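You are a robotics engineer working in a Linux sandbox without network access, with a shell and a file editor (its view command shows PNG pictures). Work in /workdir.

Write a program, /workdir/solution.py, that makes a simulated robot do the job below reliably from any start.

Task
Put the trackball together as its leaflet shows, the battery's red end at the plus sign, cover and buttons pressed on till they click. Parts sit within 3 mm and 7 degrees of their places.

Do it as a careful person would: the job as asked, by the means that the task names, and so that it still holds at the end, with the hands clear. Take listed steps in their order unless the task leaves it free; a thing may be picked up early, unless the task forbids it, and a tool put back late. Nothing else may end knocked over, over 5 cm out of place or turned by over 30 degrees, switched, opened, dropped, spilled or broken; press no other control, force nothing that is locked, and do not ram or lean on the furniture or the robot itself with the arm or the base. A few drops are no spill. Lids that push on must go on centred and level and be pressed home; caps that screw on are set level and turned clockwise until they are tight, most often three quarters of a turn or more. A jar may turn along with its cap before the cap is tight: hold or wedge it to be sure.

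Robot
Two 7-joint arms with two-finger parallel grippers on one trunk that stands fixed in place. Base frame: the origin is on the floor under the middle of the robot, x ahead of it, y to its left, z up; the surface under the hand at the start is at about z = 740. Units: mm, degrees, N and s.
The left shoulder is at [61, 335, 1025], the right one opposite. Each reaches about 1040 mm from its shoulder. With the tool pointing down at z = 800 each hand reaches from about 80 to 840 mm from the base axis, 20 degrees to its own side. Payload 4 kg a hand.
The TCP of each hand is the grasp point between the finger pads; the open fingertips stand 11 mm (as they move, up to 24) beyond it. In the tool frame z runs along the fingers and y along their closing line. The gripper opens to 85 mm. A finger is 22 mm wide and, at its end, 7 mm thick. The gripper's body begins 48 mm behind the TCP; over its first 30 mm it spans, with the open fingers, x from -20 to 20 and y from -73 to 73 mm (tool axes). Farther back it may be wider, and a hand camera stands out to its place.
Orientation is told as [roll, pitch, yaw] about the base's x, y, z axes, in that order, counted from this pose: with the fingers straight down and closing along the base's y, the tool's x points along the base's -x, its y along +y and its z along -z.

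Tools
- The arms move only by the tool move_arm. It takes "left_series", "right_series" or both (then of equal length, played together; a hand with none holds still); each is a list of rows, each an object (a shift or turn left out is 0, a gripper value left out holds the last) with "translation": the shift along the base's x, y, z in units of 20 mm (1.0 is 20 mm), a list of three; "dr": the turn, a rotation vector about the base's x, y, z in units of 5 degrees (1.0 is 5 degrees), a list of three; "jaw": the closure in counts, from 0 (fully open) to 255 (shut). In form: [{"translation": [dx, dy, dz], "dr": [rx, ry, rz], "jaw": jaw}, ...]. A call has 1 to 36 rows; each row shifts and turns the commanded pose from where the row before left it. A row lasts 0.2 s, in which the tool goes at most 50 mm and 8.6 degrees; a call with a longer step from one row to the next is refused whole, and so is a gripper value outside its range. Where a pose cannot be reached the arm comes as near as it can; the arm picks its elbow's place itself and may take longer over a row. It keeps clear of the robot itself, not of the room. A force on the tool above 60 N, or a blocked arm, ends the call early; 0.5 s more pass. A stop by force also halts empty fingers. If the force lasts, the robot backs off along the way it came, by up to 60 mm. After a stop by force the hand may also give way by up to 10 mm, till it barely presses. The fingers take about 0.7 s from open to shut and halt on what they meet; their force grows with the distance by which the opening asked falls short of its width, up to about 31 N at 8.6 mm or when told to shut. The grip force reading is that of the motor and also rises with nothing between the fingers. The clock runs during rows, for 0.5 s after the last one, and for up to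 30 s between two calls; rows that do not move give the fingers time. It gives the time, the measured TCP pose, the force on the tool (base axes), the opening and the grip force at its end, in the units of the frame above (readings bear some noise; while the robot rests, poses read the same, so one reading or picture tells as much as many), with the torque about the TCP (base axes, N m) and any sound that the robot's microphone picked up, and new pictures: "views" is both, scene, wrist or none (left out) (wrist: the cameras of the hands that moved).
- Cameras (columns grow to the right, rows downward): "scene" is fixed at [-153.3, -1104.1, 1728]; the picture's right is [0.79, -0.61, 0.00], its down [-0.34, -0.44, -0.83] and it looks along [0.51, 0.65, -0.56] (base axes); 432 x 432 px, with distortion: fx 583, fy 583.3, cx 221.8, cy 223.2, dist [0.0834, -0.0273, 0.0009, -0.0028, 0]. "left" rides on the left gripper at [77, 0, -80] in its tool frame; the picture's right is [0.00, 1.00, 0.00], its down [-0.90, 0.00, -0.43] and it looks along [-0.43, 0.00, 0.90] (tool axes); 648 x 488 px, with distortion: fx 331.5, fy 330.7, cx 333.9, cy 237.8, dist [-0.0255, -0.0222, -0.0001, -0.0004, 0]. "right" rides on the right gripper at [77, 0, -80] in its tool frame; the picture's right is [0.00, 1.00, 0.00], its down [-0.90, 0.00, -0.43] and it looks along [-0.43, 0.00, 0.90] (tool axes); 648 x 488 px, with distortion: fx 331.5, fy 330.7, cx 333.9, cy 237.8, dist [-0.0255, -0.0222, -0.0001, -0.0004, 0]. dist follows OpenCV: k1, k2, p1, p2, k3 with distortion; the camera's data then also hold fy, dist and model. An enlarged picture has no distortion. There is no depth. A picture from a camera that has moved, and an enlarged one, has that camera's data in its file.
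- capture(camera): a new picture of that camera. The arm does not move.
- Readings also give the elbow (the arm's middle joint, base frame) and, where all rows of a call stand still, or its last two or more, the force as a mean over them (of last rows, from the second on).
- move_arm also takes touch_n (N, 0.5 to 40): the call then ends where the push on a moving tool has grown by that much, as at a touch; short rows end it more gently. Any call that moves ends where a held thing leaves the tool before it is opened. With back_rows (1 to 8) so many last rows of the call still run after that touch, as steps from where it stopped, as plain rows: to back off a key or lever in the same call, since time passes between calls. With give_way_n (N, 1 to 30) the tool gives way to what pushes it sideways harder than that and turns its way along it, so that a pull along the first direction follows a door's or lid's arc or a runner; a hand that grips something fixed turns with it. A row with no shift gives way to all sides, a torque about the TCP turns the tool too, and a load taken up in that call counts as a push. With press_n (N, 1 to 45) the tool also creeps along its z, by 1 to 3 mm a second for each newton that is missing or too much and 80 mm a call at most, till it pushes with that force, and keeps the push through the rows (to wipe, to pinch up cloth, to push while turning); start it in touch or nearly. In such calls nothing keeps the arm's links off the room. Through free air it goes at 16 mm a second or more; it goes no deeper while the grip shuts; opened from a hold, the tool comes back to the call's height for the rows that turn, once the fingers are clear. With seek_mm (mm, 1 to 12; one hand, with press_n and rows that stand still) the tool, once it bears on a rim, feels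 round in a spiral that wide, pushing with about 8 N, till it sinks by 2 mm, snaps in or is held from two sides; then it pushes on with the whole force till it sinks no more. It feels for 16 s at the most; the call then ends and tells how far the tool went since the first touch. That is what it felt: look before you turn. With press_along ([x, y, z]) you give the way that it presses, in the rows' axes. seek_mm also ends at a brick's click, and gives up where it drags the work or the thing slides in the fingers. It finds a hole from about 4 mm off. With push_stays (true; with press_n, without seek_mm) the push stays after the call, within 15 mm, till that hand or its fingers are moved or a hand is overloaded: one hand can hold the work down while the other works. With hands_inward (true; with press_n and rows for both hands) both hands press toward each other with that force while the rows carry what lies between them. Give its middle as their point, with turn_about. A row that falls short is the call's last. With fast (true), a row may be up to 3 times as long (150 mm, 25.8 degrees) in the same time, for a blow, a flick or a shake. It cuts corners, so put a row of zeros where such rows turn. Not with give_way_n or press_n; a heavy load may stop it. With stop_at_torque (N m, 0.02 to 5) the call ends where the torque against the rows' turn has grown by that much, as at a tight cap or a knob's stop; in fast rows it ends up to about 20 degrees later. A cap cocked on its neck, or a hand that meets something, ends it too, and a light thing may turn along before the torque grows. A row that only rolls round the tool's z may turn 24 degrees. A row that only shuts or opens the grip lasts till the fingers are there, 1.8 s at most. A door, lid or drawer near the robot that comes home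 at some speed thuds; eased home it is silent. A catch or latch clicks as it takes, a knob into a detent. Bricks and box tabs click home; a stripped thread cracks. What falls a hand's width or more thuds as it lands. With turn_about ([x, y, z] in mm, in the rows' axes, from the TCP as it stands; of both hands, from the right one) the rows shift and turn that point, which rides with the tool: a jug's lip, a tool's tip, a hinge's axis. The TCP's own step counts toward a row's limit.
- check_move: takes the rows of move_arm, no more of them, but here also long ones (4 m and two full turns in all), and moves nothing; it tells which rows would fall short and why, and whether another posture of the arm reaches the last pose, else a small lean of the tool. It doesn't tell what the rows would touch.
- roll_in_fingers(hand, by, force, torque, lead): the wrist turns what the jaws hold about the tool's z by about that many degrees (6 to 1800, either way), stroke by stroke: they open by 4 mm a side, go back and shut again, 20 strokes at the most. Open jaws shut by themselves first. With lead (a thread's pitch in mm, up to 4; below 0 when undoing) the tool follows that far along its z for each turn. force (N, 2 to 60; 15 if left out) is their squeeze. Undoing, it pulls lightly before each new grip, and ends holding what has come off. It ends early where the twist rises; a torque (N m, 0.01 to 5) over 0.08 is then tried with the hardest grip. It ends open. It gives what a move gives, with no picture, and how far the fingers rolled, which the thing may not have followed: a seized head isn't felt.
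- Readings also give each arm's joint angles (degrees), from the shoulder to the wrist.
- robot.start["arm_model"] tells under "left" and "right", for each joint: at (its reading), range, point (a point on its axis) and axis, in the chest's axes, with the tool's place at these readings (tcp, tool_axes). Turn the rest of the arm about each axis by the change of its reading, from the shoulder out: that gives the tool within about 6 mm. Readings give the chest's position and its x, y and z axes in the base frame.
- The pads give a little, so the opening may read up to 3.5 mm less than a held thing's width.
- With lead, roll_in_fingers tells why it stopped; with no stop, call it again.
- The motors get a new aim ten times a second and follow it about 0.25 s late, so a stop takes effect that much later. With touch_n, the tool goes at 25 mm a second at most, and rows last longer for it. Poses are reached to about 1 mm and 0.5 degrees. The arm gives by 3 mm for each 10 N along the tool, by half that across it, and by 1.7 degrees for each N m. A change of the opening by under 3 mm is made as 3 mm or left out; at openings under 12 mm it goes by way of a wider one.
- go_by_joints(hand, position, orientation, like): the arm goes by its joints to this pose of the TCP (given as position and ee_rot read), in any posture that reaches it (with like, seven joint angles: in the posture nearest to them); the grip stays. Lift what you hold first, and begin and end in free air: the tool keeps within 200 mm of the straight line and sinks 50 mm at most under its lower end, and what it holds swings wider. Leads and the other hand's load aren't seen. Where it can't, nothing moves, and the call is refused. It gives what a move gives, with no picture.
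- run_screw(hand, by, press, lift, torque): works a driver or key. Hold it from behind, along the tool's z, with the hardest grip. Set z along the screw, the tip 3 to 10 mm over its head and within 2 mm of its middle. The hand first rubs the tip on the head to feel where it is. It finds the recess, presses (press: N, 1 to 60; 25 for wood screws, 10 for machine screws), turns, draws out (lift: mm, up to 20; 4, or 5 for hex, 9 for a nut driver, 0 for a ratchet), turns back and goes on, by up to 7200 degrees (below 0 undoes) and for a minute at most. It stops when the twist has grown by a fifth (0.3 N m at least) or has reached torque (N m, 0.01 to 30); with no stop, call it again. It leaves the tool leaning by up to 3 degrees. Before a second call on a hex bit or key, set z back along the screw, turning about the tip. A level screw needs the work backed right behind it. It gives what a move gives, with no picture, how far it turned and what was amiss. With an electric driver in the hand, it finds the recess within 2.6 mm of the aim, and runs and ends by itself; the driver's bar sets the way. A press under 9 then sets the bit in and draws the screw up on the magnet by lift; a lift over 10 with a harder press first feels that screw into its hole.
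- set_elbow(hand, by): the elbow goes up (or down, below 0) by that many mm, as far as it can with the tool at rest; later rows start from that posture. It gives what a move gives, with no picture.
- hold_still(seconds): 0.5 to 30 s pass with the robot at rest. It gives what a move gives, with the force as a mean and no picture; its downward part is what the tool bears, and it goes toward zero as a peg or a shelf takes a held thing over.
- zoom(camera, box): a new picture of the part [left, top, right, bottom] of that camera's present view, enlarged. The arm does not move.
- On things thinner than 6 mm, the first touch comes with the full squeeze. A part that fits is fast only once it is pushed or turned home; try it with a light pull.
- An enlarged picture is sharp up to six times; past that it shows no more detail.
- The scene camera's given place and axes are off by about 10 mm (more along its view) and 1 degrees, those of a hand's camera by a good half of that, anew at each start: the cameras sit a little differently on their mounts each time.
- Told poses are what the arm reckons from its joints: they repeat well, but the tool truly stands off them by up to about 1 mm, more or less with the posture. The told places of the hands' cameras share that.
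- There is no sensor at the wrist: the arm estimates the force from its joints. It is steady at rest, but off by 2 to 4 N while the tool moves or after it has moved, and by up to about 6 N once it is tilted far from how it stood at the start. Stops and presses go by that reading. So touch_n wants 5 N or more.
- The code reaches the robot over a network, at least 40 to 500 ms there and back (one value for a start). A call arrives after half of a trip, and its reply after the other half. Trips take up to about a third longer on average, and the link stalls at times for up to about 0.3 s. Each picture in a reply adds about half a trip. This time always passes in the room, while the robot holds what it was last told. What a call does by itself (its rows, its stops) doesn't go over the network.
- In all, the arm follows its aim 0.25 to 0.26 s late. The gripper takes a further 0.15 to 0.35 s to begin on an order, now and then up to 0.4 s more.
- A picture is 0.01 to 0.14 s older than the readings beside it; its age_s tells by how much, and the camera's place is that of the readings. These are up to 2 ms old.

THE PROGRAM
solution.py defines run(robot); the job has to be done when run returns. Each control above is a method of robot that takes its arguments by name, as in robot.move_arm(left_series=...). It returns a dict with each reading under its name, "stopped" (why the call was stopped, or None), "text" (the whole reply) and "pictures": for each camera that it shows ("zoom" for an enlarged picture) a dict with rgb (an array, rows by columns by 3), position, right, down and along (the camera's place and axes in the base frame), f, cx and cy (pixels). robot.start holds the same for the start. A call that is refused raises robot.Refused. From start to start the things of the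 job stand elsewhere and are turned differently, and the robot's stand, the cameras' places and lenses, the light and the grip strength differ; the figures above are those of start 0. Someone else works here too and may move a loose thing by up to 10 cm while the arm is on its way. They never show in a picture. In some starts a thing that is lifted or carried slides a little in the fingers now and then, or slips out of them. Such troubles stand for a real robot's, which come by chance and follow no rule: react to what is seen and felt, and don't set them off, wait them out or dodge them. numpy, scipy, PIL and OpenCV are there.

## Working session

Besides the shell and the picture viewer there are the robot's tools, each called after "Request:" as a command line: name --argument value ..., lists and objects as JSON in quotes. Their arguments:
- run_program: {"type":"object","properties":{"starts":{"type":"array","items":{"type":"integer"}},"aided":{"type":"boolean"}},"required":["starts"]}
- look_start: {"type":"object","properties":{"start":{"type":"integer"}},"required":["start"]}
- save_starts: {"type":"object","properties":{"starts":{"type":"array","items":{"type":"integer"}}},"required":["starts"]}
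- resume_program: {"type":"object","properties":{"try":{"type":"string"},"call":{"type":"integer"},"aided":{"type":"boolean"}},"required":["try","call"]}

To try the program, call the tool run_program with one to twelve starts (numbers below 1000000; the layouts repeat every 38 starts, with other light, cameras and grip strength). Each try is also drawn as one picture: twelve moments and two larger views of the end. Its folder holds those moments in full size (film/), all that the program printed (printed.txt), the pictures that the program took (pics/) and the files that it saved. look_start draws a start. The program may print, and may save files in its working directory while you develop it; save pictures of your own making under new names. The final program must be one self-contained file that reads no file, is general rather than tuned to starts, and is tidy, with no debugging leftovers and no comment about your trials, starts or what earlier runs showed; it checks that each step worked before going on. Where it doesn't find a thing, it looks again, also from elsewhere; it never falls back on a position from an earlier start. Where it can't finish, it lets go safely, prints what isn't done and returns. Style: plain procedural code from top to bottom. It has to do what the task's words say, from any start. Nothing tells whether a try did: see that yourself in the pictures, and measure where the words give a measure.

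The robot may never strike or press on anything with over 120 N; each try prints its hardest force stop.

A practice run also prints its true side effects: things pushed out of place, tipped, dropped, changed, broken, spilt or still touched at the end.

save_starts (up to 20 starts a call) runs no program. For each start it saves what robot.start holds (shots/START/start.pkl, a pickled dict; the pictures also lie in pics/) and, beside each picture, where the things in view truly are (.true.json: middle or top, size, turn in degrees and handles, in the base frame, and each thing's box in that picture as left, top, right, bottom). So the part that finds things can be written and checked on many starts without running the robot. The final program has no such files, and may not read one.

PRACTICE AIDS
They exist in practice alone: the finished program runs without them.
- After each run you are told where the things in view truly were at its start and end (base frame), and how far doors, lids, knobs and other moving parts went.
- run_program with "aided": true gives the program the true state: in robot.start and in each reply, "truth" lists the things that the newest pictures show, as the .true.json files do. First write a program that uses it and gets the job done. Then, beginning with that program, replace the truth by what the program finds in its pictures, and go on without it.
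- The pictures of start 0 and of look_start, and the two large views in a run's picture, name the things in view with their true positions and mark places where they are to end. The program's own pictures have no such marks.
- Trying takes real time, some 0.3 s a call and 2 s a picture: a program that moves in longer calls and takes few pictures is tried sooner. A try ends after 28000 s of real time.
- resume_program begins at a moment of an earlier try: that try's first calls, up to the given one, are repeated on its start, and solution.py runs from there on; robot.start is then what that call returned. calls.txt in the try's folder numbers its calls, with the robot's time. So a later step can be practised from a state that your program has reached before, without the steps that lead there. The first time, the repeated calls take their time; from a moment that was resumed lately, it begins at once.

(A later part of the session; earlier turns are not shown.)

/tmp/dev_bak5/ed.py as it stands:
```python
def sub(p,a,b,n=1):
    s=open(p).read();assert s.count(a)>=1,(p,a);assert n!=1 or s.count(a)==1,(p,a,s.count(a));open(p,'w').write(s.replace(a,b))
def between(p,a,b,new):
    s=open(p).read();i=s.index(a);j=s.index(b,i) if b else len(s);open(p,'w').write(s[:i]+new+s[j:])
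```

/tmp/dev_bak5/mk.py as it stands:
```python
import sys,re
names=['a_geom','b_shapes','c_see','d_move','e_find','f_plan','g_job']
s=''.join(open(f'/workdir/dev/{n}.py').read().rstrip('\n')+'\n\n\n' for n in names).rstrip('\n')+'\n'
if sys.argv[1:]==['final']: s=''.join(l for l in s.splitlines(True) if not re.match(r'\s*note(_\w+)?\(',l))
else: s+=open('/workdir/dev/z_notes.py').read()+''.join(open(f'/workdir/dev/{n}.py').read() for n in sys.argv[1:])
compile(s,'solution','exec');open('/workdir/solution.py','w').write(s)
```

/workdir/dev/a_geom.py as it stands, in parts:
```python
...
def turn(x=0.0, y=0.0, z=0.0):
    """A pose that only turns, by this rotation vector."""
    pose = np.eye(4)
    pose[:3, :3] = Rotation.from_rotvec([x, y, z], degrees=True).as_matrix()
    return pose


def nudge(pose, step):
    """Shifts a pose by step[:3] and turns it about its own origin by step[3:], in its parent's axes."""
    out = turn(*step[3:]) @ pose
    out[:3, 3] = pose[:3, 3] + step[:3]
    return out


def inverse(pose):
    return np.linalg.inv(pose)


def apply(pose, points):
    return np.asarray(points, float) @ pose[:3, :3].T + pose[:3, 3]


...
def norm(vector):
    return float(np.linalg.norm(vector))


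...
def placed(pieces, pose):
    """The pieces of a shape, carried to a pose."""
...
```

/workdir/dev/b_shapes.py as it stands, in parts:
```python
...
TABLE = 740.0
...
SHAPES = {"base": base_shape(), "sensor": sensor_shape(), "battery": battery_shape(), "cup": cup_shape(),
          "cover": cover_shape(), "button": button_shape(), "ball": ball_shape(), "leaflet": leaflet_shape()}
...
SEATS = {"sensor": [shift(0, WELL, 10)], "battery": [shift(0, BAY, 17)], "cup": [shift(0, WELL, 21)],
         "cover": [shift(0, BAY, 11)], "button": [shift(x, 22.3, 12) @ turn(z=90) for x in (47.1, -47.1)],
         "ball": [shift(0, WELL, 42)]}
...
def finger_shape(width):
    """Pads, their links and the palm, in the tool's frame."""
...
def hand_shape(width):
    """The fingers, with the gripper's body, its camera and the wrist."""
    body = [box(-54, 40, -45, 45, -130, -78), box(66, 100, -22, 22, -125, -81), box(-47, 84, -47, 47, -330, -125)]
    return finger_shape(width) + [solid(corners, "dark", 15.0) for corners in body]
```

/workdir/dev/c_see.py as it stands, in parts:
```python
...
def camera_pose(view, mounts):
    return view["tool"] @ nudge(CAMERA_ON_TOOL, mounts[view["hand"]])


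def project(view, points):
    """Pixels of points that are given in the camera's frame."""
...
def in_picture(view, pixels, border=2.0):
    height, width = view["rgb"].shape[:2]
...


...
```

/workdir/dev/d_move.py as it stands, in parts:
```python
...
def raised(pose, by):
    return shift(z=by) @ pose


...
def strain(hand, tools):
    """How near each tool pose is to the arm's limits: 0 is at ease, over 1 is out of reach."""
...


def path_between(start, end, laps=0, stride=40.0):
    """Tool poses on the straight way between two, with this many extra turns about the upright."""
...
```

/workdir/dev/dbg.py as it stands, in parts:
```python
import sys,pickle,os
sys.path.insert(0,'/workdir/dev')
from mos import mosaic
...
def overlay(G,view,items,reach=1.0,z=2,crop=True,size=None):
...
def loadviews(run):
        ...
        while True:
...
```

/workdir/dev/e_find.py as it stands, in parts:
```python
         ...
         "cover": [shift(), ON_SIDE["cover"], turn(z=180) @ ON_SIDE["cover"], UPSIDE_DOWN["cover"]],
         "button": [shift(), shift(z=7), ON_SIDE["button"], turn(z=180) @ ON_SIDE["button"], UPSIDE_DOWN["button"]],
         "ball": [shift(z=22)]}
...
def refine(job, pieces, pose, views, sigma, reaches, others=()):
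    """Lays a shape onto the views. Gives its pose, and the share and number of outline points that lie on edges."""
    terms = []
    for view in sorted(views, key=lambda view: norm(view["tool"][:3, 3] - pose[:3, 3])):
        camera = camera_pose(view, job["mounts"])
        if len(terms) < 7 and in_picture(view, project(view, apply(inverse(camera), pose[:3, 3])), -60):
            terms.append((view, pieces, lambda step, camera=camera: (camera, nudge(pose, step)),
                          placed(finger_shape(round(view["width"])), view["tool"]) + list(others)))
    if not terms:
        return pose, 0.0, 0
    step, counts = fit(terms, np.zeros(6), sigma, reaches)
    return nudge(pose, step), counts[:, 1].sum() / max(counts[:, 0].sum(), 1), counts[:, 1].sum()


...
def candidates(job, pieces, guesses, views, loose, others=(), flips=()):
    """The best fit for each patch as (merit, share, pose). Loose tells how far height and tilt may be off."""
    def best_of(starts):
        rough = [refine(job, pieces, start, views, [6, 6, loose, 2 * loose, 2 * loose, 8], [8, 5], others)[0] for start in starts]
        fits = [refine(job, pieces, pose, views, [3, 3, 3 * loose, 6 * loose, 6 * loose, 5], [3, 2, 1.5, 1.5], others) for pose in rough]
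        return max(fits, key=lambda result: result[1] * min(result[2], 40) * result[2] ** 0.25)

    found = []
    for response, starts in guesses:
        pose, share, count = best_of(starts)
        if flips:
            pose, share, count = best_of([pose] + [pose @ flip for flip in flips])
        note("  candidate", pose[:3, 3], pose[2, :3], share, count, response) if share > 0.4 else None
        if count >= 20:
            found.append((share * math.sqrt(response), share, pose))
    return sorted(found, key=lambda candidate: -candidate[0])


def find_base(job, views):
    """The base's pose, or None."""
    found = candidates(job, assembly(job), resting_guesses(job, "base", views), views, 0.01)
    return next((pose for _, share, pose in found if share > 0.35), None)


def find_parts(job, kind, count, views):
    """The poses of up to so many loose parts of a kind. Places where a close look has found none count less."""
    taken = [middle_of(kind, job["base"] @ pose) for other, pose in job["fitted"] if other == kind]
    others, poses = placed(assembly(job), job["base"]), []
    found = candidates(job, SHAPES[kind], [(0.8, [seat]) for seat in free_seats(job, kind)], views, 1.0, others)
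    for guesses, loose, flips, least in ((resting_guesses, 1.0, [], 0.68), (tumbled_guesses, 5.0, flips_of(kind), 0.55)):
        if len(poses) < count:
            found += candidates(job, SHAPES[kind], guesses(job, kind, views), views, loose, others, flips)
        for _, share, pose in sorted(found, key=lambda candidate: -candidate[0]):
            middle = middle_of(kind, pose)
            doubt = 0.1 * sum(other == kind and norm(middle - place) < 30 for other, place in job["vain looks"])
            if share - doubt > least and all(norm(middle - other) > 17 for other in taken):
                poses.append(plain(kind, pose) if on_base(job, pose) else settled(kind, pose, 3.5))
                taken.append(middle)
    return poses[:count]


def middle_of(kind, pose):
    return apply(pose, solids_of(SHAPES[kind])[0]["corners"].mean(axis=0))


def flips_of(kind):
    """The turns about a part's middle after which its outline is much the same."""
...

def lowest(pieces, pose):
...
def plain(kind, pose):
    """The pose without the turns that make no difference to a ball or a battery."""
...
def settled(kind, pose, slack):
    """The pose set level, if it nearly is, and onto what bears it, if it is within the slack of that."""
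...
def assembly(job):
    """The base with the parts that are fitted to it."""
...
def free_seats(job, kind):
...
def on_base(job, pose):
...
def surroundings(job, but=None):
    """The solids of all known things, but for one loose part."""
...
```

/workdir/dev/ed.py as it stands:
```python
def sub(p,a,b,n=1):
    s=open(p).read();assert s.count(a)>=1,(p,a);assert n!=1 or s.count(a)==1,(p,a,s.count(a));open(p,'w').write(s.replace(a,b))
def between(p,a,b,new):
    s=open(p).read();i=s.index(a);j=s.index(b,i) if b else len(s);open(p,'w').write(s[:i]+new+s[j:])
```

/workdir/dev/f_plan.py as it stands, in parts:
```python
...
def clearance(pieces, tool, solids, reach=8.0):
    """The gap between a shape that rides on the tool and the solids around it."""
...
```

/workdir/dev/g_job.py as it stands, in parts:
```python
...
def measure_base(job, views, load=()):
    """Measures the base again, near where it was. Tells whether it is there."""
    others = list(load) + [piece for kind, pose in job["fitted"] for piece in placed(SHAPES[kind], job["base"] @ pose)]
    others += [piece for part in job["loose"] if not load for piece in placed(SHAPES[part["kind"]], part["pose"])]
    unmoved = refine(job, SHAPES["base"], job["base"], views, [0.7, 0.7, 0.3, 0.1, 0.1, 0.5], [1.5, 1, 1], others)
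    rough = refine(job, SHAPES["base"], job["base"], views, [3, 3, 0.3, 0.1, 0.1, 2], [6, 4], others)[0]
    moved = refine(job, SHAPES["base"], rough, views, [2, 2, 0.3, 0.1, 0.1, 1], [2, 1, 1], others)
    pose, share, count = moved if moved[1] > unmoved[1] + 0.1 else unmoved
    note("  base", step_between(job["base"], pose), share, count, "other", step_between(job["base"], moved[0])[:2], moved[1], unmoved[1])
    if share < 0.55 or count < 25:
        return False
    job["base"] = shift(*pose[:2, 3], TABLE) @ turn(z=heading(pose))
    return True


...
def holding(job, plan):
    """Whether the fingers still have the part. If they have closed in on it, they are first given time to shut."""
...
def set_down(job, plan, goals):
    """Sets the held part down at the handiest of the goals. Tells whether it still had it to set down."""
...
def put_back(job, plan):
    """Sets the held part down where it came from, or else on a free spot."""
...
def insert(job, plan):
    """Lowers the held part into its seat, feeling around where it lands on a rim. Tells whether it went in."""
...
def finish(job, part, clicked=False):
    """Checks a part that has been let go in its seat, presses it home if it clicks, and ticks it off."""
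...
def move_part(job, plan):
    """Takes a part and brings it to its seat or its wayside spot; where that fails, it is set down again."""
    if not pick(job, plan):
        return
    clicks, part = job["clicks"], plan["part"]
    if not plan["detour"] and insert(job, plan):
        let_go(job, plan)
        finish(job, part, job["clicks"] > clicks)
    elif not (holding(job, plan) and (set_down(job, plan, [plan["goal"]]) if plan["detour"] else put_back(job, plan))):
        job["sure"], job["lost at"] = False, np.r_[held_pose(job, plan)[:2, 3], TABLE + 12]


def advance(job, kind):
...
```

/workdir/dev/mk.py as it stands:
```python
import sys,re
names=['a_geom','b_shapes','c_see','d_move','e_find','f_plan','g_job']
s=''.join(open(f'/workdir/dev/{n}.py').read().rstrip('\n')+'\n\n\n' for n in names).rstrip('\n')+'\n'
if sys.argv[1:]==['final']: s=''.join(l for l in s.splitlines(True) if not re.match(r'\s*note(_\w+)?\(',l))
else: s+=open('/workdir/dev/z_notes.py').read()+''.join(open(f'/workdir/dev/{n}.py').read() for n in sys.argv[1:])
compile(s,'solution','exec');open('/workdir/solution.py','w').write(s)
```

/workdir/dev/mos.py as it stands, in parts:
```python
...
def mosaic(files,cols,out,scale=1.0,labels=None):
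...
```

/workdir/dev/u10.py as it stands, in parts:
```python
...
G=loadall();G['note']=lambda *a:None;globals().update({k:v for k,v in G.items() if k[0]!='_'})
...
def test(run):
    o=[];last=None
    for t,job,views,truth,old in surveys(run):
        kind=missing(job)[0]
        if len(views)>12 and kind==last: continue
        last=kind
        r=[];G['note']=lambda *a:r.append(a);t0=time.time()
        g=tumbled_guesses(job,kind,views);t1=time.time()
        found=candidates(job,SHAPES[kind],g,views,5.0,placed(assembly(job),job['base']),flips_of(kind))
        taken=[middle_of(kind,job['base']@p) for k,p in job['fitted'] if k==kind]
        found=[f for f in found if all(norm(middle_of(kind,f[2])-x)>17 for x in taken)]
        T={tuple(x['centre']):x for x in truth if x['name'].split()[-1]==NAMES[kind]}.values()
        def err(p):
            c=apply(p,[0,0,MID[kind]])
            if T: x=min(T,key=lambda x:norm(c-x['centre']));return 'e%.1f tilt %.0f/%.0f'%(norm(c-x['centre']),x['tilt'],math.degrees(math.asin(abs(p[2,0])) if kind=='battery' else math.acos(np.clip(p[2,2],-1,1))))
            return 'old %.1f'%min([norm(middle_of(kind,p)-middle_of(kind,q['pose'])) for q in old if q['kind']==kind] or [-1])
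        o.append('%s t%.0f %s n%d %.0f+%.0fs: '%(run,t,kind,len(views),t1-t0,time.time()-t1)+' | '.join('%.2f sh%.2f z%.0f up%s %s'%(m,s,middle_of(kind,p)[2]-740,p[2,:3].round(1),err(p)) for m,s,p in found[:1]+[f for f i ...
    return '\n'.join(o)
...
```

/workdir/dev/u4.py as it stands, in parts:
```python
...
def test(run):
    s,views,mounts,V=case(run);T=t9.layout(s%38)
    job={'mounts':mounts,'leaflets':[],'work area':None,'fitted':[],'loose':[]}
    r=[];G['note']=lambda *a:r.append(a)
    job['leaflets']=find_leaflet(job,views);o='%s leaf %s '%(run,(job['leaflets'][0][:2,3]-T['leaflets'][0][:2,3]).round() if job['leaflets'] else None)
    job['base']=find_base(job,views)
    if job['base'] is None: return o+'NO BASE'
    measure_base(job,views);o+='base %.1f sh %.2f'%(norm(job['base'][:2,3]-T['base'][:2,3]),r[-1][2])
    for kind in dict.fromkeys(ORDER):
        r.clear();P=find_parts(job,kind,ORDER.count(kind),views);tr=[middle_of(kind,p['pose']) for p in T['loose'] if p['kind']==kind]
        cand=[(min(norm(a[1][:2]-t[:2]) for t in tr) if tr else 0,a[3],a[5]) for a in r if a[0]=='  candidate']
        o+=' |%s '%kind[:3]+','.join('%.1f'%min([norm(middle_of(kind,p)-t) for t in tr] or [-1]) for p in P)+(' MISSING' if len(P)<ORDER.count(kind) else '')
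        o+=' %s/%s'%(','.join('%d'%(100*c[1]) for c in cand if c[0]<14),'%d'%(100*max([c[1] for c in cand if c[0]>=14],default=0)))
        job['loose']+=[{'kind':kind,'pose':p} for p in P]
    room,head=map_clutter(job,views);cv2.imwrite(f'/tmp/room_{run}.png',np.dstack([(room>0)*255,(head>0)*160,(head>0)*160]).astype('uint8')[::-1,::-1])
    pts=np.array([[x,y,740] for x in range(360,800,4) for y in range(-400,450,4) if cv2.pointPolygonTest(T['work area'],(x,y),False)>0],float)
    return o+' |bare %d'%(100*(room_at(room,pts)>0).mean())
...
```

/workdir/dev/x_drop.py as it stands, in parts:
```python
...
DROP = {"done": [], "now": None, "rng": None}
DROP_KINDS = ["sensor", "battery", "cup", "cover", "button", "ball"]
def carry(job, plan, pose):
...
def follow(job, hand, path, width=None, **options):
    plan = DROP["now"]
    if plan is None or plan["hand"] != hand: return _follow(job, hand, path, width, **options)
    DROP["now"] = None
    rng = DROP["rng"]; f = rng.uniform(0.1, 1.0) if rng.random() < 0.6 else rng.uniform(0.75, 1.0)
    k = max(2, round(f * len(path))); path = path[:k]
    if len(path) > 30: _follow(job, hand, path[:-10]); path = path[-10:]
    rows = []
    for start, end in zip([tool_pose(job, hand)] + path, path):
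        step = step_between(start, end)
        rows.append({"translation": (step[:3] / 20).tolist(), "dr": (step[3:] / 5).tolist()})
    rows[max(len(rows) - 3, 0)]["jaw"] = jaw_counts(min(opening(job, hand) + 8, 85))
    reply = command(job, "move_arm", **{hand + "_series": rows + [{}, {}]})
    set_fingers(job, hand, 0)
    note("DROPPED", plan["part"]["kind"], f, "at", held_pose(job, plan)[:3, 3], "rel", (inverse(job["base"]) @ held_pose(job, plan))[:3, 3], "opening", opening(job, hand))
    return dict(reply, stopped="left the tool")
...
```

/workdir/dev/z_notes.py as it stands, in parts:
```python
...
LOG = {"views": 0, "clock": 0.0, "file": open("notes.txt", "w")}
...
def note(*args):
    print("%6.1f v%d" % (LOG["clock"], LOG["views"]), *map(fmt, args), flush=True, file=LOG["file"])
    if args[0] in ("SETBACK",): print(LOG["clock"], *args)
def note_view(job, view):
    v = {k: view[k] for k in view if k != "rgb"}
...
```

View /tmp/a.png

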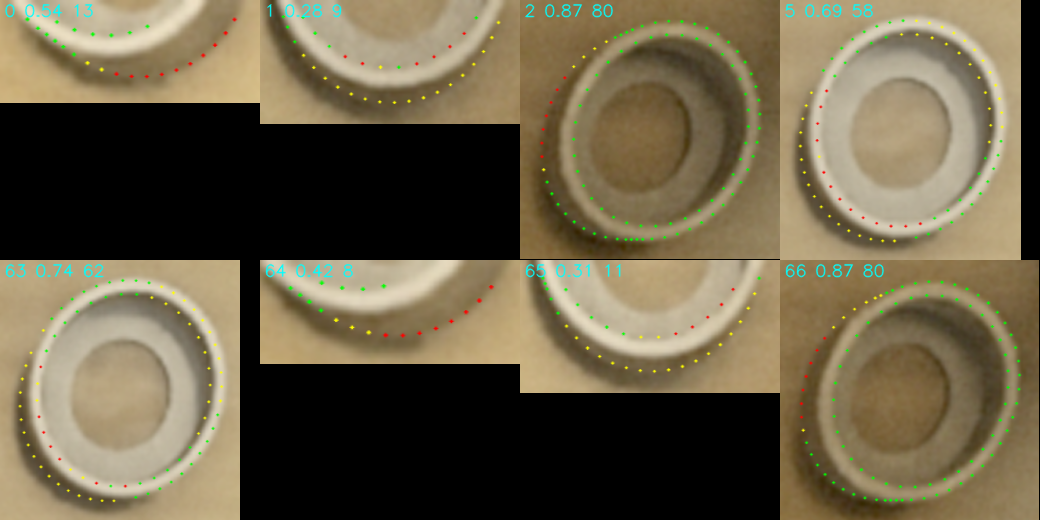

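```bash
cd /workdir/dev && cat > /tmp/e1.py <<'EOF'
import sys;sys.path.insert(0,'/workdir/dev')
from ed import *
f='/workdir/dev/e_find.py'
sub(f,'"""The best fit for each patch as (merit, share, pose). Loose','"""The best fit for each patch as (response, share, count, pose). Loose')
sub(f,'''            found.append((share * math.sqrt(response), share, pose))
    return sorted(found, key=lambda candidate: -candidate[0])
''','''            found.append((response, share, count, pose))
    return sorted(found, key=lambda candidate: -candidate[0] * candidate[1] ** 2)
''')
sub(f,"for _, share, pose in found if share > 0.35","for _, share, _, pose in found if share > 0.35")
between(f,"def find_parts(","def middle_of(",'''def doubt(job, kind, count, pose):
    """What speaks against a fit: few outline points, a place far off or in the air, or a close look that found nothing there."""
    middle = middle_of(kind, pose)
    far = max(norm(middle[:2] - job["base"][:2, 3]) - 330, 0)
    afloat = lowest(SHAPES[kind], pose) > TABLE + 16 and not on_base(job, pose)
    vain = sum(other == kind and norm(middle - place) < 30 for other, place in job["vain looks"])
    return 8 / count + far / 1000 + 0.25 * afloat + 0.1 * vain


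def find_parts(job, kind, wanted, views):
    """The poses of up to so many loose parts of a kind."""
    taken = [middle_of(kind, job["base"] @ pose) for other, pose in job["fitted"] if other == kind]
    others, poses = placed(assembly(job), job["base"]), []
    found = candidates(job, SHAPES[kind], [(0.8, [seat]) for seat in free_seats(job, kind)], views, 1.0, others)
    for guesses, loose, flips, least in ((resting_guesses, 1.0, [], 0.65), (tumbled_guesses, 5.0, flips_of(kind), 0.48)):
        if len(poses) < wanted:
            found += candidates(job, SHAPES[kind], guesses(job, kind, views), views, loose, others, flips)
        rated = [(share - doubt(job, kind, count, pose), response, pose) for response, share, count, pose in found]
        for trust, _, pose in sorted(rated, key=lambda entry: -entry[0] * math.sqrt(entry[1])):
            if trust > least and all(norm(middle_of(kind, pose) - other) > 17 for other in taken):
                poses.append(plain(kind, pose) if on_base(job, pose) else settled(kind, pose, 3.5))
                taken.append(middle_of(kind, pose))
    return poses[:wanted]


''')
sub(f,'''        if len(terms) < 7 and in_picture(view, project(view, apply(inverse(camera), pose[:3, 3])), -60):
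''','''        if len(terms) < 7 and in_picture(view, project(view, apply(inverse(camera) @ pose, pieces[0]["corners"]))).any():
''')
f='/workdir/dev/g_job.py'
sub(f,'''    if share < 0.55 or count < 25:
        return False
''','''    if share < 0.55 or count < 25:
        return bool(load) and count < 40 * share  # the load may hide too much of it to tell
''')
sub(f,'''        finish(job, part, job["clicks"] > clicks)
    elif not (holding(job, plan) and (set_down(job, plan, [plan["goal"]]) if plan["detour"] else put_back(job, plan))):
''','''        finish(job, part, job["clicks"] > clicks)
        return
    job["failed grips"].append((plan["hand"], plan["start"] @ plan["grip"]))
    if not (holding(job, plan) and (set_down(job, plan, [plan["goal"]]) if plan["detour"] else put_back(job, plan))):
''')
EOF
python3 /tmp/e1.py; cat > tmp_t.py <<'EOF'
from u10 import *
V=loadviews('036_start31');G['note']=print
for k in (108,):
    v=V[k];job={'mounts':v['mounts'],'base':v['base'],'fitted':v['fitted'],'loose':v['loose']}
    load=placed(SHAPES['cover'],raised(v['base']@SEATS['cover'][0],29))
    print(measure_base(job,[v],load))
    mosaic([overlay(G,v,[(camera_pose(v,v['mounts']),SHAPES['base'],v['base'],load+placed(finger_shape(78),v['tool']))],1.5,1,crop=False)],1,'/tmp/a.png',1.0,[''])
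EOF
python3 tmp_t.py
```

```text
  base [0. 0. 0. 0. 0. 0.] 0.0 0 other [0. 0.] 0.0 0.0
False
```

View /tmp/a.png

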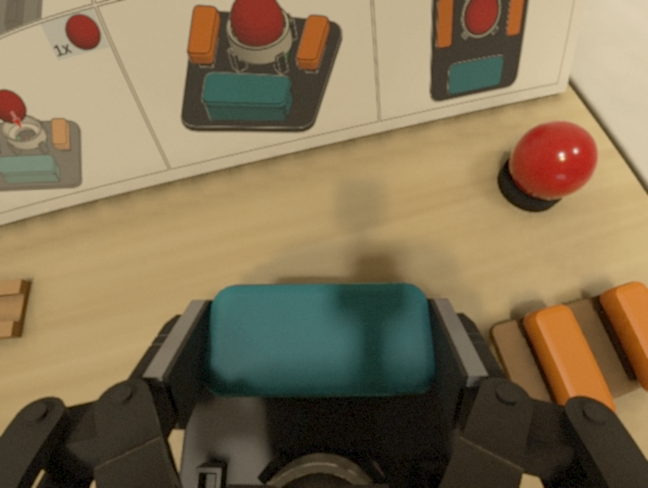

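```bash
cd /workdir/dev && cat > /tmp/e1.py <<'EOF'
import sys;sys.path.insert(0,'/workdir/dev')
from ed import *
f='/workdir/dev/e_find.py'
sub(f,"        return pose, 0.0, 0\n","        return pose, 1.0, 0\n")
sub(f,"    return nudge(pose, step), counts[:, 1].sum() / max(counts[:, 0].sum(), 1), counts[:, 1].sum()\n","    in_view, on_edge = counts.sum(axis=0)\n    return nudge(pose, step), on_edge / in_view if in_view else 1.0, on_edge\n")
sub('/workdir/dev/u10.py',"found=[f for f in found if all(norm(middle_of(kind,f[2])","found=sorted([((s-doubt(job,kind,c,p))*r**.5,s-doubt(job,kind,c,p),p) for r,s,c,p in found],key=lambda f:-f[0]);found=[f for f in found if all(norm(middle_of(kind,f[2])")
sub('/workdir/dev/u4.py',"'loose':[]}","'loose':[],'vain looks':[]}")
EOF
python3 /tmp/e1.py; python3 tmp_t.py; time python3 u4.py 036_start28 035_start180 031_start24 031_start52 031_start100 031_start105 031_start109 025_start49 033_start152 033_start153 033_start154 033_start155 033_start157 034_start168 034_start171 034_start176 | sed 's/leaf \[[^]]*\]//' | cut -c5-200
```

```text
  base [0. 0. 0. 0. 0. 0.] 1.0 0 other [0. 0.] 1.0 1.0
True
start28  base 0.4 sh 0.81 |sen 0.5 79/0 |bat 0.2 73,53,73/42 |cup 0.4 54/85 |cov 0.6 93/45 |but 0.7,0.9 97,82/69 |bal 0.4 81/43 |bare 93
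start180  base 0.6 sh 0.92 |sen 0.7 90/0 |bat 0.6 78,45/41 |cup 0.8 76/0 |cov 0.7 98/46 |but 0.4,1.2 94,88/89 |bal 0.8 93/47 |bare 93
start24  base 0.6 sh 0.78 |sen 1.3 82/0 |bat 1.1 72,71,56/0 |cup 1.1 63,63/62 |cov 1.4 82/60 |but 1.2,1.8 71,85/59 |bal 1.5 84/46 |bare 95
start52  base 1.0 sh 0.83 |sen 0.7 89/0 |bat 1.0 89,89,50/0 |cup 1.0 70/0 |cov 0.9 80/66 |but 0.7,0.7 77,78,46,49/76 |bal 1.2 65,65/51 |bare 98
start100  base 0.3 sh 0.89 |sen 0.9 87/0 |bat 0.7 76,54,75/0 |cup 0.2 76/0 |cov 0.7 95/58 |but 1.0,1.0 88,83,84,70,43/65 |bal 0.3 90/44 |bare 87
start105  base 0.7 sh 0.90 |sen 1.2 91/0 |bat 0.3 93,93/40 |cup 0.4 76/40 |cov 0.7 98/46 |but 0.6,0.4 90,88/65 |bal 0.9 91/40 |bare 99
start109  base 0.5 sh 0.85 |sen 0.6 87/48 |bat 0.4 92,93,46/0 |cup 0.9 66/83 |cov 0.5 88/70 |but 0.7,0.1 93,81,51/57 |bal 0.8 72/0 |bare 100
start49  base 0.7 sh 0.94 |sen 0.4 91/0 |bat 0.7 89,89/50 |cup 1.1 73/0 |cov 0.9 97/67 |but 0.2,0.4 85,93/69 |bal 0.7 85/0 |bare 98
start152  base 1.0 sh 0.84 |sen 0.3 88/0 |bat 0.2 86,85,84/0 |cup 0.7 73/0 |cov 0.9 78/72 |but 1.1,0.9 85,87/48 |bal 2.2 84/47 |bare 97
start153  base 0.2 sh 0.82 |sen 1.3 90/0 |bat 0.8 78,78,45/0 |cup 1.0 77/0 |cov 0.5 88/46 |but 0.1,0.3 85,84/74 |bal 0.6 77/42 |bare 99
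start154  base 0.3 sh 0.96 |sen 0.3 89/0 |bat 0.4 87,77,87/48 |cup 0.7 75/0 |cov 0.7 98/76 |but 0.4,0.5 84,89/60 |bal 0.7 94/0 |bare 98
start155  base 0.2 sh 0.93 |sen 0.4 90/83 |bat 0.4 92,93/0 |cup 0.5 78/0 |cov 0.9 94/50 |but 0.4,0.5 95,93/54 |bal 0.2 88/43 |bare 99
start157  base 2.0 sh 0.80 |sen 1.6 77/0 |bat 1.7 62,64,63,78/0 |cup 0.8 62/67 |cov 0.9 95/42 |but 2.1,1.5 89,90,49/42 |bal 1.4 75/51 |bare 97
start168  base 0.4 sh 0.90 |sen 0.6 91/0 |bat 0.6 87,44/52 |cup 0.2 78/0 |cov 1.0 96/76 |but 0.4,0.4 91,92/52 |bal 0.7 90/0 |bare 98
start171  base 1.1 sh 0.93 |sen 1.0 87/0 |bat 1.6 87/40 |cup 0.3 73/0 |cov 0.4 97/42 |but 0.7,0.7 91,90/50 |bal 1.2 88/0 |bare 95
start176  base 0.3 sh 0.82 |sen 0.6 86/0 |bat 1.6 74,75,50/0 |cup 0.3 70/0 |cov 0.3 87/57 |but 0.7,1.6 95,86/60 |bal 1.5 91/53 |bare 95
real	1m56.507s
user	3m38.961s
sys	0m2.420s
```

```bash
cd /workdir/dev && python3 - <<'EOF'
from ed import *
sub('z_notes.py','''    if args[0] in ("SETBACK",): print(LOG["clock"], *args)\n''','')
sub('x_drop.py','''    if len(path) > 30:''','''    if rng.random() < 0.6 and plan["part"]["kind"] != "ball":
        for _ in range(8):
            tilted = raised(path[-1], 14) @ turn(y=rng.uniform(25, 60) * rng.choice([-1, 1]), x=rng.uniform(-15, 15))
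            if strain(hand, [tilted])[0] < 0.9 and clearance(hand_shape(85), tilted, surroundings(job, plan["part"])) > 5 and lowest(hand_shape(85), tilted) > TABLE + 20:
                path = path + [raised(path[-1], 14)] + path_between(raised(path[-1], 14), tilted)
                break
    if len(path) > 30:''')
sub('x_drop.py','"button", "ball"]','"button"]')
EOF
python3 mk.py x_drop
```

```text
(no output)
```

Request:
run_program --starts '[31,3,8,12,16,20,27,35]' --aided true

```text
start 31: the program ran to its end; ended at 1644 s after 594 calls; force stops 0; side effects: none; picture: runs/037_start31/film.png
truly, at the start (base frame, mm): trackball base middle [523.0, 126.0, 754.0], turned 74.0 degrees; sensor board middle [643.0, 186.0, 745.0], turned 62.0 degrees; blue battery middle [631.0, 291.0, 751.0], turned -99.0 degrees; bearing cup middle [506.0, 292.0, 748.0], turned -111.0 degrees; trackball ball middle [624.0, -37.0, 766.0], turned -90.0 degrees; palm cover middle [543.0, -108.0, 752.0], turned 175.0 degrees; click button middle [525.0, 9.0, 758.0], turned -92.0 degrees; click button middle [524.0, -35.0, 758.0], turned -92.0 degrees; oil bottle middle [501.0, 478.0, 778.0], turned -90.0 degrees; wax tin middle [501.0, 405.0, 758.0], turned -90.0 degrees; polish bottle middle [501.0, 545.0, 793.0], turned -90.0 degrees; green damper box middle [496.0, -235.0, 758.0], turned -93.0 degrees; red spring box middle [401.0, -235.0, 758.0], turned -85.0 degrees; card cradle middle [631.0, 291.0, 744.0], turned -99.0 degrees; button holder middle [524.0, -13.0, 747.0], turned -92.0 degrees; ball stand middle [624.0, -37.0, 744.0], turned -90.0 degrees
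truly, at the end (base frame, mm): trackball base middle [523.0, 126.0, 754.0], turned 74.0 degrees; sensor board middle [498.0, 133.0, 755.0], turned -106.0 degrees; bearing cup middle [497.0, 133.0, 769.0], turned -122.0 degrees; trackball ball middle [497.0, 133.0, 782.0], turned -165.0 degrees; palm cover middle [564.0, 114.0, 763.0], turned -106.0 degrees; click button middle [489.0, 87.0, 763.0], turned 74.0 degrees; click button middle [514.0, 177.0, 763.0], turned 75.0 degrees; polish bottle middle [501.0, 545.0, 793.0], turned -90.0 degrees; oil bottle middle [501.0, 478.0, 778.0], turned -90.0 degrees; brown carton left wall middle [376.0, -525.0, 748.0], turned to 2.0 degrees (shut 90.0, open 0.0); brown carton left top flap middle [461.0, -525.0, 748.0], turned to 0.0 degrees (shut 90.0, open 0.0); purple cable box middle [391.0, -345.0, 758.0], turned -96.0 degrees; brown carton left bottom flap middle [291.0, -525.0, 748.0], turned to 0.0 degrees (shut 90.0, open 0.0); brown carton middle [376.0, -560.0, 742.0], turned -90.0 degrees; wax tin middle [501.0, 405.0, 758.0], turned -90.0 degrees; teal keycap box middle [296.0, -345.0, 758.0], turned -86.0 degrees
truly, parts that move: brown carton left wall turns from 90 (shut) to 0 (open) degrees: 2 at the start, 2 to 2 on the way, 2 at the end; brown carton left top flap turns from 90 (shut) to 0 (open) degrees: 0 at the start, 0 to 0 on the way, 0 at the end; brown carton left bottom flap turns from 90 (shut) to 0 (open) degrees: 0 at the start, 0 to 0 on the way, 0 at the end; brown carton front bottom flap turns from 90 (shut) to 0 (open) degrees: 0 at the start, 0 to 0 on the way, 0 at the end; brown carton front top flap turns from 90 (shut) to 0 (open) degrees: 0 at the start, 0 to 0 on the way, 0 at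 the end
The trackball is assembled.

start 3: the program ran to its end; ended at 556 s after 266 calls; force stops 0; side effects: none; picture: runs/037_start3/film.png
truly, at the start (base frame, mm): trackball base middle [578.0, -74.0, 754.0], turned -82.0 degrees; sensor board middle [479.0, 101.0, 745.0], turned 26.0 degrees; blue battery middle [594.0, 114.0, 747.0], turned 146.0 degrees; bearing cup middle [548.0, 44.0, 748.0], turned 176.0 degrees; trackball ball middle [630.0, -252.0, 766.0], turned -87.0 degrees; palm cover middle [453.0, -208.0, 752.0], turned -88.0 degrees; click button middle [526.0, -225.0, 758.0], turned -102.0 degrees; click button middle [517.0, -268.0, 758.0], turned -102.0 degrees; button holder middle [521.0, -247.0, 747.0], turned -102.0 degrees; ball stand middle [630.0, -252.0, 744.0], turned -87.0 degrees; green damper box middle [496.0, -435.0, 758.0], turned -93.0 degrees; red spring box middle [401.0, -435.0, 758.0], turned -85.0 degrees; wax tin middle [501.0, 205.0, 758.0], turned -90.0 degrees; orange stabiliser box middle [486.0, -545.0, 758.0], turned -87.0 degrees; oil bottle middle [501.0, 278.0, 778.0], turned -90.0 degrees; trackball leaflet middle [770.0, -94.0, 873.0], turned -90.0 degrees
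truly, at the end (base frame, mm): trackball base middle [579.0, -74.0, 754.0], turned -82.0 degrees; sensor board middle [605.0, -71.0, 755.0], turned 99.0 degrees; blue battery middle [568.0, 8.0, 747.0], turned -146.0 degrees; bearing cup middle [546.0, 47.0, 748.0], turned 175.0 degrees; trackball ball middle [630.0, -252.0, 766.0], turned -87.0 degrees; palm cover middle [453.0, -208.0, 752.0], turned -88.0 degrees; click button middle [526.0, -225.0, 758.0], turned -102.0 degrees; click button middle [517.0, -268.0, 758.0], turned -102.0 degrees; red spring box middle [401.0, -435.0, 758.0], turned -85.0 degrees; purple cable box middle [391.0, -545.0, 758.0], turned -96.0 degrees; yellow switch box middle [306.0, -435.0, 758.0], turned -98.0 degrees; teal keycap box middle [296.0, -545.0, 758.0], turned -86.0 degrees; green damper box middle [496.0, -435.0, 758.0], turned -93.0 degrees; polish bottle middle [501.0, 345.0, 793.0], turned -90.0 degrees; orange stabiliser box middle [486.0, -545.0, 758.0], turned -87.0 degrees; oil bottle middle [501.0, 278.0, 778.0], turned -90.0 degrees
truly, parts that move: brown carton left wall turns from 90 (shut) to 0 (open) degrees: 2 at the start, 2 to 2 on the way, 2 at the end; brown carton left top flap turns from 90 (shut) to 0 (open) degrees: 0 at the start, 0 to 0 on the way, 0 at the end
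Not fitted: battery, cup, cover, button, button, ball

start 8: the program ran to its end; ended at 831 s after 320 calls; force stops 0; side effects: none; picture: runs/037_start8/film.png
truly, at the start (base frame, mm): trackball base middle [581.0, 10.0, 754.0], turned -90.0 degrees; sensor board middle [620.0, 223.0, 745.0], turned 28.0 degrees; blue battery middle [625.0, 104.0, 747.0], turned 8.0 degrees; bearing cup middle [531.0, 199.0, 748.0], turned 86.0 degrees; trackball ball middle [626.0, -163.0, 766.0], turned -95.0 degrees; palm cover middle [459.0, -119.0, 752.0], turned -52.0 degrees; click button middle [534.0, -100.0, 757.0], turned -165.0 degrees; click button middle [554.0, -163.0, 758.0], turned -86.0 degrees; wax tin middle [501.0, 305.0, 758.0], turned -90.0 degrees; card cradle middle [641.0, 150.0, 744.0], turned -90.0 degrees; button holder middle [553.0, -141.0, 747.0], turned -86.0 degrees; green damper box middle [496.0, -335.0, 758.0], turned -93.0 degrees; ball stand middle [626.0, -163.0, 744.0], turned -95.0 degrees; oil bottle middle [501.0, 378.0, 778.0], turned -90.0 degrees; red spring box middle [401.0, -335.0, 758.0], turned -85.0 degrees; trackball leaflet middle [781.0, -3.0, 873.0], turned -90.0 degrees
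truly, at the end (base frame, mm): trackball base middle [581.0, 10.0, 754.0], turned -90.0 degrees; sensor board middle [607.0, 10.0, 755.0], turned 90.0 degrees; blue battery middle [546.0, 17.0, 757.0], turned -157.0 degrees; bearing cup middle [531.0, 199.0, 748.0], turned 86.0 degrees; trackball ball middle [626.0, -163.0, 766.0], turned -95.0 degrees; palm cover middle [459.0, -119.0, 752.0], turned -52.0 degrees; click button middle [534.0, -100.0, 757.0], turned -165.0 degrees; click button middle [554.0, -163.0, 758.0], turned -86.0 degrees; polish bottle middle [501.0, 445.0, 793.0], turned -90.0 degrees; purple cable box middle [391.0, -445.0, 758.0], turned -96.0 degrees; teal keycap box middle [296.0, -445.0, 758.0], turned -86.0 degrees; orange stabiliser box middle [486.0, -445.0, 758.0], turned -87.0 degrees; oil bottle middle [501.0, 378.0, 778.0], turned -90.0 degrees; red spring box middle [401.0, -335.0, 758.0], turned -85.0 degrees; yellow switch box middle [306.0, -335.0, 758.0], turned -98.0 degrees; brown carton left wall middle [376.0, -625.0, 748.0], turned to 2.0 degrees (shut 90.0, open 0.0)
truly, parts that move: brown carton left wall turns from 90 (shut) to 0 (open) degrees: 2 at the start, 2 to 2 on the way, 2 at the end
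Not fitted: battery, cup, cover, button, button, ball

start 12: the program ran to its end; ended at 1153 s after 517 calls; force stops 0; side effects: none; picture: runs/037_start12/film.png
truly, at the start (base frame, mm): trackball base middle [543.0, -33.0, 754.0], turned 127.0 degrees; sensor board middle [535.0, 138.0, 745.0], turned -136.0 degrees; blue battery middle [629.0, 161.0, 747.0], turned 90.0 degrees; bearing cup middle [466.0, 164.0, 748.0], turned -99.0 degrees; trackball ball middle [635.0, -177.0, 766.0], turned -110.0 degrees; palm cover middle [470.0, -219.0, 752.0], turned -99.0 degrees; click button middle [558.0, -169.0, 758.0], turned -96.0 degrees; click button middle [544.0, -232.0, 757.0], turned 174.0 degrees; green damper box middle [496.0, -385.0, 758.0], turned -93.0 degrees; red spring box middle [401.0, -385.0, 758.0], turned -85.0 degrees; wax tin middle [501.0, 255.0, 758.0], turned -90.0 degrees; button holder middle [556.0, -191.0, 747.0], turned -96.0 degrees; oil bottle middle [501.0, 328.0, 778.0], turned -90.0 degrees; yellow switch box middle [306.0, -385.0, 758.0], turned -98.0 degrees; ball stand middle [635.0, -177.0, 744.0], turned -110.0 degrees; orange stabiliser box middle [486.0, -495.0, 758.0], turned -87.0 degrees
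truly, at the end (base frame, mm): trackball base middle [542.0, -33.0, 754.0], turned 127.0 degrees; sensor board middle [522.0, -49.0, 755.0], turned 126.0 degrees; bearing cup middle [522.0, -48.0, 769.0], turned 137.0 degrees; trackball ball middle [522.0, -48.0, 782.0], turned -28.0 degrees; palm cover middle [577.0, -7.0, 763.0], turned -53.0 degrees; click button middle [497.0, -8.0, 763.0], turned -54.0 degrees; click button middle [553.0, -84.0, 763.0], turned -53.0 degrees; purple cable box middle [391.0, -495.0, 758.0], turned -96.0 degrees; polish bottle middle [501.0, 395.0, 793.0], turned -90.0 degrees; teal keycap box middle [296.0, -495.0, 758.0], turned -86.0 degrees; red spring box middle [401.0, -385.0, 758.0], turned -85.0 degrees; orange stabiliser box middle [486.0, -495.0, 758.0], turned -87.0 degrees; yellow switch box middle [306.0, -385.0, 758.0], turned -98.0 degrees; green damper box middle [496.0, -385.0, 758.0], turned -93.0 degrees; oil bottle middle [501.0, 328.0, 778.0], turned -90.0 degrees; brown carton left wall middle [376.0, -675.0, 748.0], turned to 2.0 degrees (shut 90.0, open 0.0)
truly, parts that move: brown carton left wall turns from 90 (shut) to 0 (open) degrees: 2 at the start, 2 to 2 on the way, 2 at the end
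The trackball is assembled.

start 16: the program ran to its end; ended at 990 s after 502 calls; force stops 0; side effects: none; picture: runs/037_start16/film.png
truly, at the start (base frame, mm): trackball base middle [608.0, 0.0, 754.0], turned -90.0 degrees; sensor board middle [574.0, 214.0, 745.0], turned 137.0 degrees; blue battery middle [652.0, 127.0, 747.0], turned -24.0 degrees; bearing cup middle [554.0, 143.0, 748.0], turned -81.0 degrees; trackball ball middle [685.0, -116.0, 766.0], turned -85.0 degrees; palm cover middle [530.0, -195.0, 752.0], turned -59.0 degrees; click button middle [611.0, -113.0, 758.0], turned -90.0 degrees; click button middle [611.0, -157.0, 758.0], turned -90.0 degrees; red spring box middle [451.0, -335.0, 758.0], turned -85.0 degrees; green damper box middle [546.0, -335.0, 758.0], turned -93.0 degrees; button holder middle [611.0, -135.0, 747.0], turned -90.0 degrees; yellow switch box middle [356.0, -335.0, 758.0], turned -98.0 degrees; wax tin middle [551.0, 305.0, 758.0], turned -90.0 degrees; orange stabiliser box middle [536.0, -445.0, 758.0], turned -87.0 degrees; purple cable box middle [441.0, -445.0, 758.0], turned -96.0 degrees; ball stand middle [685.0, -116.0, 744.0], turned -85.0 degrees
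truly, at the end (base frame, mm): trackball base middle [609.0, 0.0, 754.0], turned -90.0 degrees; sensor board middle [635.0, 0.0, 755.0], turned -90.0 degrees; bearing cup middle [634.0, 0.0, 769.0], turned 105.0 degrees; trackball ball middle [634.0, 0.0, 782.0], turned 80.0 degrees; palm cover middle [566.0, 0.0, 763.0], turned -90.0 degrees; click button middle [630.0, -47.0, 763.0], turned -90.0 degrees; click button middle [631.0, 47.0, 763.0], turned -90.0 degrees; teal keycap box middle [346.0, -445.0, 758.0], turned -86.0 degrees; purple cable box middle [441.0, -445.0, 758.0], turned -96.0 degrees; polish bottle middle [551.0, 445.0, 793.0], turned -90.0 degrees; yellow switch box middle [356.0, -335.0, 758.0], turned -98.0 degrees; red spring box middle [451.0, -335.0, 758.0], turned -85.0 degrees; orange stabiliser box middle [536.0, -445.0, 758.0], turned -87.0 degrees; oil bottle middle [551.0, 378.0, 778.0], turned -90.0 degrees; brown carton left bottom flap middle [341.0, -625.0, 748.0], turned to 0.0 degrees (shut 90.0, open 0.0); brown carton left wall middle [426.0, -625.0, 748.0], turned to 2.0 degrees (shut 90.0, open 0.0)
truly, parts that move: brown carton left bottom flap turns from 90 (shut) to 0 (open) degrees: 0 at the start, 0 to 0 on the way, 0 at the end; brown carton left wall turns from 90 (shut) to 0 (open) degrees: 2 at the start, 2 to 2 on the way, 2 at the end; brown carton left top flap turns from 90 (shut) to 0 (open) degrees: 0 at the start, 0 to 0 on the way, 0 at the end
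The trackball is assembled.

start 20: the program ran to its end; ended at 979 s after 477 calls; force stops 0; side effects: none; picture: runs/037_start20/film.png
truly, at the start (base frame, mm): trackball base middle [637.0, 15.0, 754.0], turned -91.0 degrees; sensor board middle [518.0, 60.0, 745.0], turned 13.0 degrees; blue battery middle [671.0, 161.0, 751.0], turned -119.0 degrees; bearing cup middle [528.0, 192.0, 748.0], turned 91.0 degrees; trackball ball middle [684.0, -191.0, 762.0], turned 68.0 degrees; palm cover middle [512.0, -61.0, 752.0], turned -79.0 degrees; click button middle [678.0, -104.0, 751.0], turned 90.0 degrees; click button middle [549.0, -146.0, 751.0], turned 2.0 degrees; green damper box middle [546.0, -335.0, 758.0], turned -93.0 degrees; red spring box middle [451.0, -335.0, 758.0], turned -85.0 degrees; button holder middle [611.0, -135.0, 747.0], turned -90.0 degrees; yellow switch box middle [356.0, -335.0, 758.0], turned -98.0 degrees; ball stand middle [681.0, -135.0, 744.0], turned -90.0 degrees; wax tin middle [551.0, 305.0, 758.0], turned -90.0 degrees; card cradle middle [671.0, 161.0, 744.0], turned -119.0 degrees; orange stabiliser box middle [536.0, -445.0, 758.0], turned -87.0 degrees
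truly, at the end (base frame, mm): trackball base middle [637.0, 15.0, 754.0], turned -91.0 degrees; sensor board middle [663.0, 15.0, 755.0], turned -92.0 degrees; bearing cup middle [663.0, 15.0, 769.0], turned 169.0 degrees; trackball ball middle [663.0, 15.0, 782.0], turned 67.0 degrees; palm cover middle [594.0, 16.0, 763.0], turned 89.0 degrees; click button middle [658.0, -32.0, 763.0], turned 89.0 degrees; click button middle [660.0, 62.0, 763.0], turned 89.0 degrees; teal keycap box middle [346.0, -445.0, 758.0], turned -86.0 degrees; purple cable box middle [441.0, -445.0, 758.0], turned -96.0 degrees; polish bottle middle [551.0, 445.0, 793.0], turned -90.0 degrees; yellow switch box middle [356.0, -335.0, 758.0], turned -98.0 degrees; red spring box middle [451.0, -335.0, 758.0], turned -85.0 degrees; orange stabiliser box middle [536.0, -445.0, 758.0], turned -87.0 degrees; oil bottle middle [551.0, 378.0, 778.0], turned -90.0 degrees; brown carton left bottom flap middle [341.0, -625.0, 748.0], turned to 0.0 degrees (shut 90.0, open 0.0); brown carton left wall middle [426.0, -625.0, 748.0], turned to 2.0 degrees (shut 90.0, open 0.0)
truly, parts that move: brown carton left bottom flap turns from 90 (shut) to 0 (open) degrees: 0 at the start, 0 to 0 on the way, 0 at the end; brown carton left wall turns from 90 (shut) to 0 (open) degrees: 2 at the start, 2 to 2 on the way, 2 at the end
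The trackball is assembled.

start 27: the program ran to its end; ended at 1118 s after 458 calls; force stops 0; side effects: tb cover on the floor; picture: runs/037_start27/film.png
truly, at the start (base frame, mm): trackball base middle [599.0, 138.0, 754.0], turned -89.0 degrees; sensor board middle [516.0, 334.0, 745.0], turned -143.0 degrees; blue battery middle [634.0, 263.0, 751.0], turned -89.0 degrees; bearing cup middle [467.0, 137.0, 748.0], turned 122.0 degrees; trackball ball middle [634.0, -50.0, 766.0], turned -97.0 degrees; palm cover middle [468.0, -56.0, 752.0], turned 41.0 degrees; click button middle [553.0, -14.0, 758.0], turned -80.0 degrees; click button middle [561.0, -57.0, 758.0], turned -80.0 degrees; wax tin middle [501.0, 405.0, 758.0], turned -90.0 degrees; oil bottle middle [501.0, 478.0, 778.0], turned -90.0 degrees; polish bottle middle [501.0, 545.0, 793.0], turned -90.0 degrees; green damper box middle [496.0, -235.0, 758.0], turned -93.0 degrees; card cradle middle [634.0, 263.0, 744.0], turned -89.0 degrees; red spring box middle [401.0, -235.0, 758.0], turned -85.0 degrees; orange stabiliser box middle [486.0, -345.0, 758.0], turned -87.0 degrees; button holder middle [557.0, -36.0, 747.0], turned -80.0 degrees
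truly, at the end (base frame, mm): trackball base middle [599.0, 137.0, 754.0], turned -89.0 degrees; sensor board middle [625.0, 137.0, 755.0], turned -89.0 degrees; blue battery middle [557.0, 136.0, 757.0], turned -89.0 degrees; bearing cup middle [626.0, 137.0, 769.0], turned 68.0 degrees; trackball ball middle [634.0, -50.0, 766.0], turned -97.0 degrees; click button middle [553.0, -14.0, 758.0], turned -80.0 degrees; click button middle [561.0, -57.0, 758.0], turned -80.0 degrees; polish bottle middle [501.0, 545.0, 793.0], turned -90.0 degrees; oil bottle middle [501.0, 478.0, 778.0], turned -90.0 degrees; brown carton left wall middle [376.0, -525.0, 748.0], turned to 2.0 degrees (shut 90.0, open 0.0); brown carton left top flap middle [461.0, -525.0, 748.0], turned to 0.0 degrees (shut 90.0, open 0.0); purple cable box middle [391.0, -345.0, 758.0], turned -96.0 degrees; brown carton left bottom flap middle [291.0, -525.0, 748.0], turned to 0.0 degrees (shut 90.0, open 0.0); brown carton middle [376.0, -560.0, 742.0], turned -90.0 degrees; wax tin middle [501.0, 405.0, 758.0], turned -90.0 degrees; teal keycap box middle [296.0, -345.0, 758.0], turned -86.0 degrees
truly, parts that move: brown carton left wall turns from 90 (shut) to 0 (open) degrees: 2 at the start, 2 to 2 on the way, 2 at the end; brown carton left top flap turns from 90 (shut) to 0 (open) degrees: 0 at the start, 0 to 0 on the way, 0 at the end; brown carton left bottom flap turns from 90 (shut) to 0 (open) degrees: 0 at the start, 0 to 0 on the way, 0 at the end; brown carton front top flap turns from 90 (shut) to 0 (open) degrees: 0 at the start, 0 to 0 on the way, 0 at the end; brown carton front bottom flap turns from 90 (shut) to 0 (open) degrees: 0 at the start, 0 to 0 on the way, 0 at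 the end
Not fitted: cover, button, button, ball

start 35: the program ran to its end; ended at 1127 s after 540 calls; force stops 0; side effects: none; picture: runs/037_start35/film.png
truly, at the start (base frame, mm): trackball base middle [578.0, 122.0, 754.0], turned -92.0 degrees; sensor board middle [525.0, 309.0, 745.0], turned 15.0 degrees; blue battery middle [619.0, 313.0, 747.0], turned -17.0 degrees; bearing cup middle [477.0, -1.0, 748.0], turned -169.0 degrees; trackball ball middle [630.0, -24.0, 766.0], turned -95.0 degrees; palm cover middle [447.0, -100.0, 752.0], turned -8.0 degrees; click button middle [553.0, -12.0, 757.0], turned 2.0 degrees; click button middle [555.0, -76.0, 758.0], turned -89.0 degrees; wax tin middle [501.0, 405.0, 758.0], turned -90.0 degrees; oil bottle middle [501.0, 478.0, 778.0], turned -90.0 degrees; polish bottle middle [501.0, 545.0, 793.0], turned -90.0 degrees; card cradle middle [641.0, 250.0, 744.0], turned -90.0 degrees; care box middle [701.0, 465.0, 755.0], turned -90.0 degrees; red spring box middle [401.0, -235.0, 758.0], turned -85.0 degrees; green damper box middle [496.0, -235.0, 758.0], turned -93.0 degrees; yellow switch box middle [306.0, -235.0, 758.0], turned -98.0 degrees
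truly, at the end (base frame, mm): trackball base middle [581.0, 122.0, 754.0], turned -92.0 degrees; sensor board middle [607.0, 121.0, 755.0], turned -92.0 degrees; bearing cup middle [608.0, 120.0, 769.0], turned 149.0 degrees; trackball ball middle [608.0, 120.0, 782.0], turned 23.0 degrees; palm cover middle [538.0, 123.0, 763.0], turned -92.0 degrees; click button middle [601.0, 74.0, 763.0], turned 89.0 degrees; click button middle [604.0, 168.0, 763.0], turned 88.0 degrees; brown carton left wall middle [376.0, -525.0, 748.0], turned to 2.0 degrees (shut 90.0, open 0.0); brown carton left top flap middle [461.0, -525.0, 748.0], turned to 0.0 degrees (shut 90.0, open 0.0); purple cable box middle [391.0, -345.0, 758.0], turned -96.0 degrees; brown carton left bottom flap middle [291.0, -525.0, 748.0], turned to 0.0 degrees (shut 90.0, open 0.0); brown carton middle [376.0, -560.0, 742.0], turned -90.0 degrees; wax tin middle [501.0, 405.0, 758.0], turned -90.0 degrees; teal keycap box middle [296.0, -345.0, 758.0], turned -86.0 degrees; brown carton front top flap middle [465.0, -560.0, 742.0], turned to 0.0 degrees (shut 90.0, open 0.0); brown carton front bottom flap middle [287.0, -560.0, 742.0], turned to 0.0 degrees (shut 90.0, open 0.0)
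truly, parts that move: brown carton left wall turns from 90 (shut) to 0 (open) degrees: 2 at the start, 2 to 2 on the way, 2 at the end; brown carton left top flap turns from 90 (shut) to 0 (open) degrees: 0 at the start, 0 to 0 on the way, 0 at the end; brown carton left bottom flap turns from 90 (shut) to 0 (open) degrees: 0 at the start, 0 to 0 on the way, 0 at the end; brown carton front top flap turns from 90 (shut) to 0 (open) degrees: 0 at the start, 0 to 0 on the way, 0 at the end; brown carton front bottom flap turns from 90 (shut) to 0 (open) degrees: 0 at the start, 0 to 0 on the way, 0 at the end
The trackball is assembled.
```

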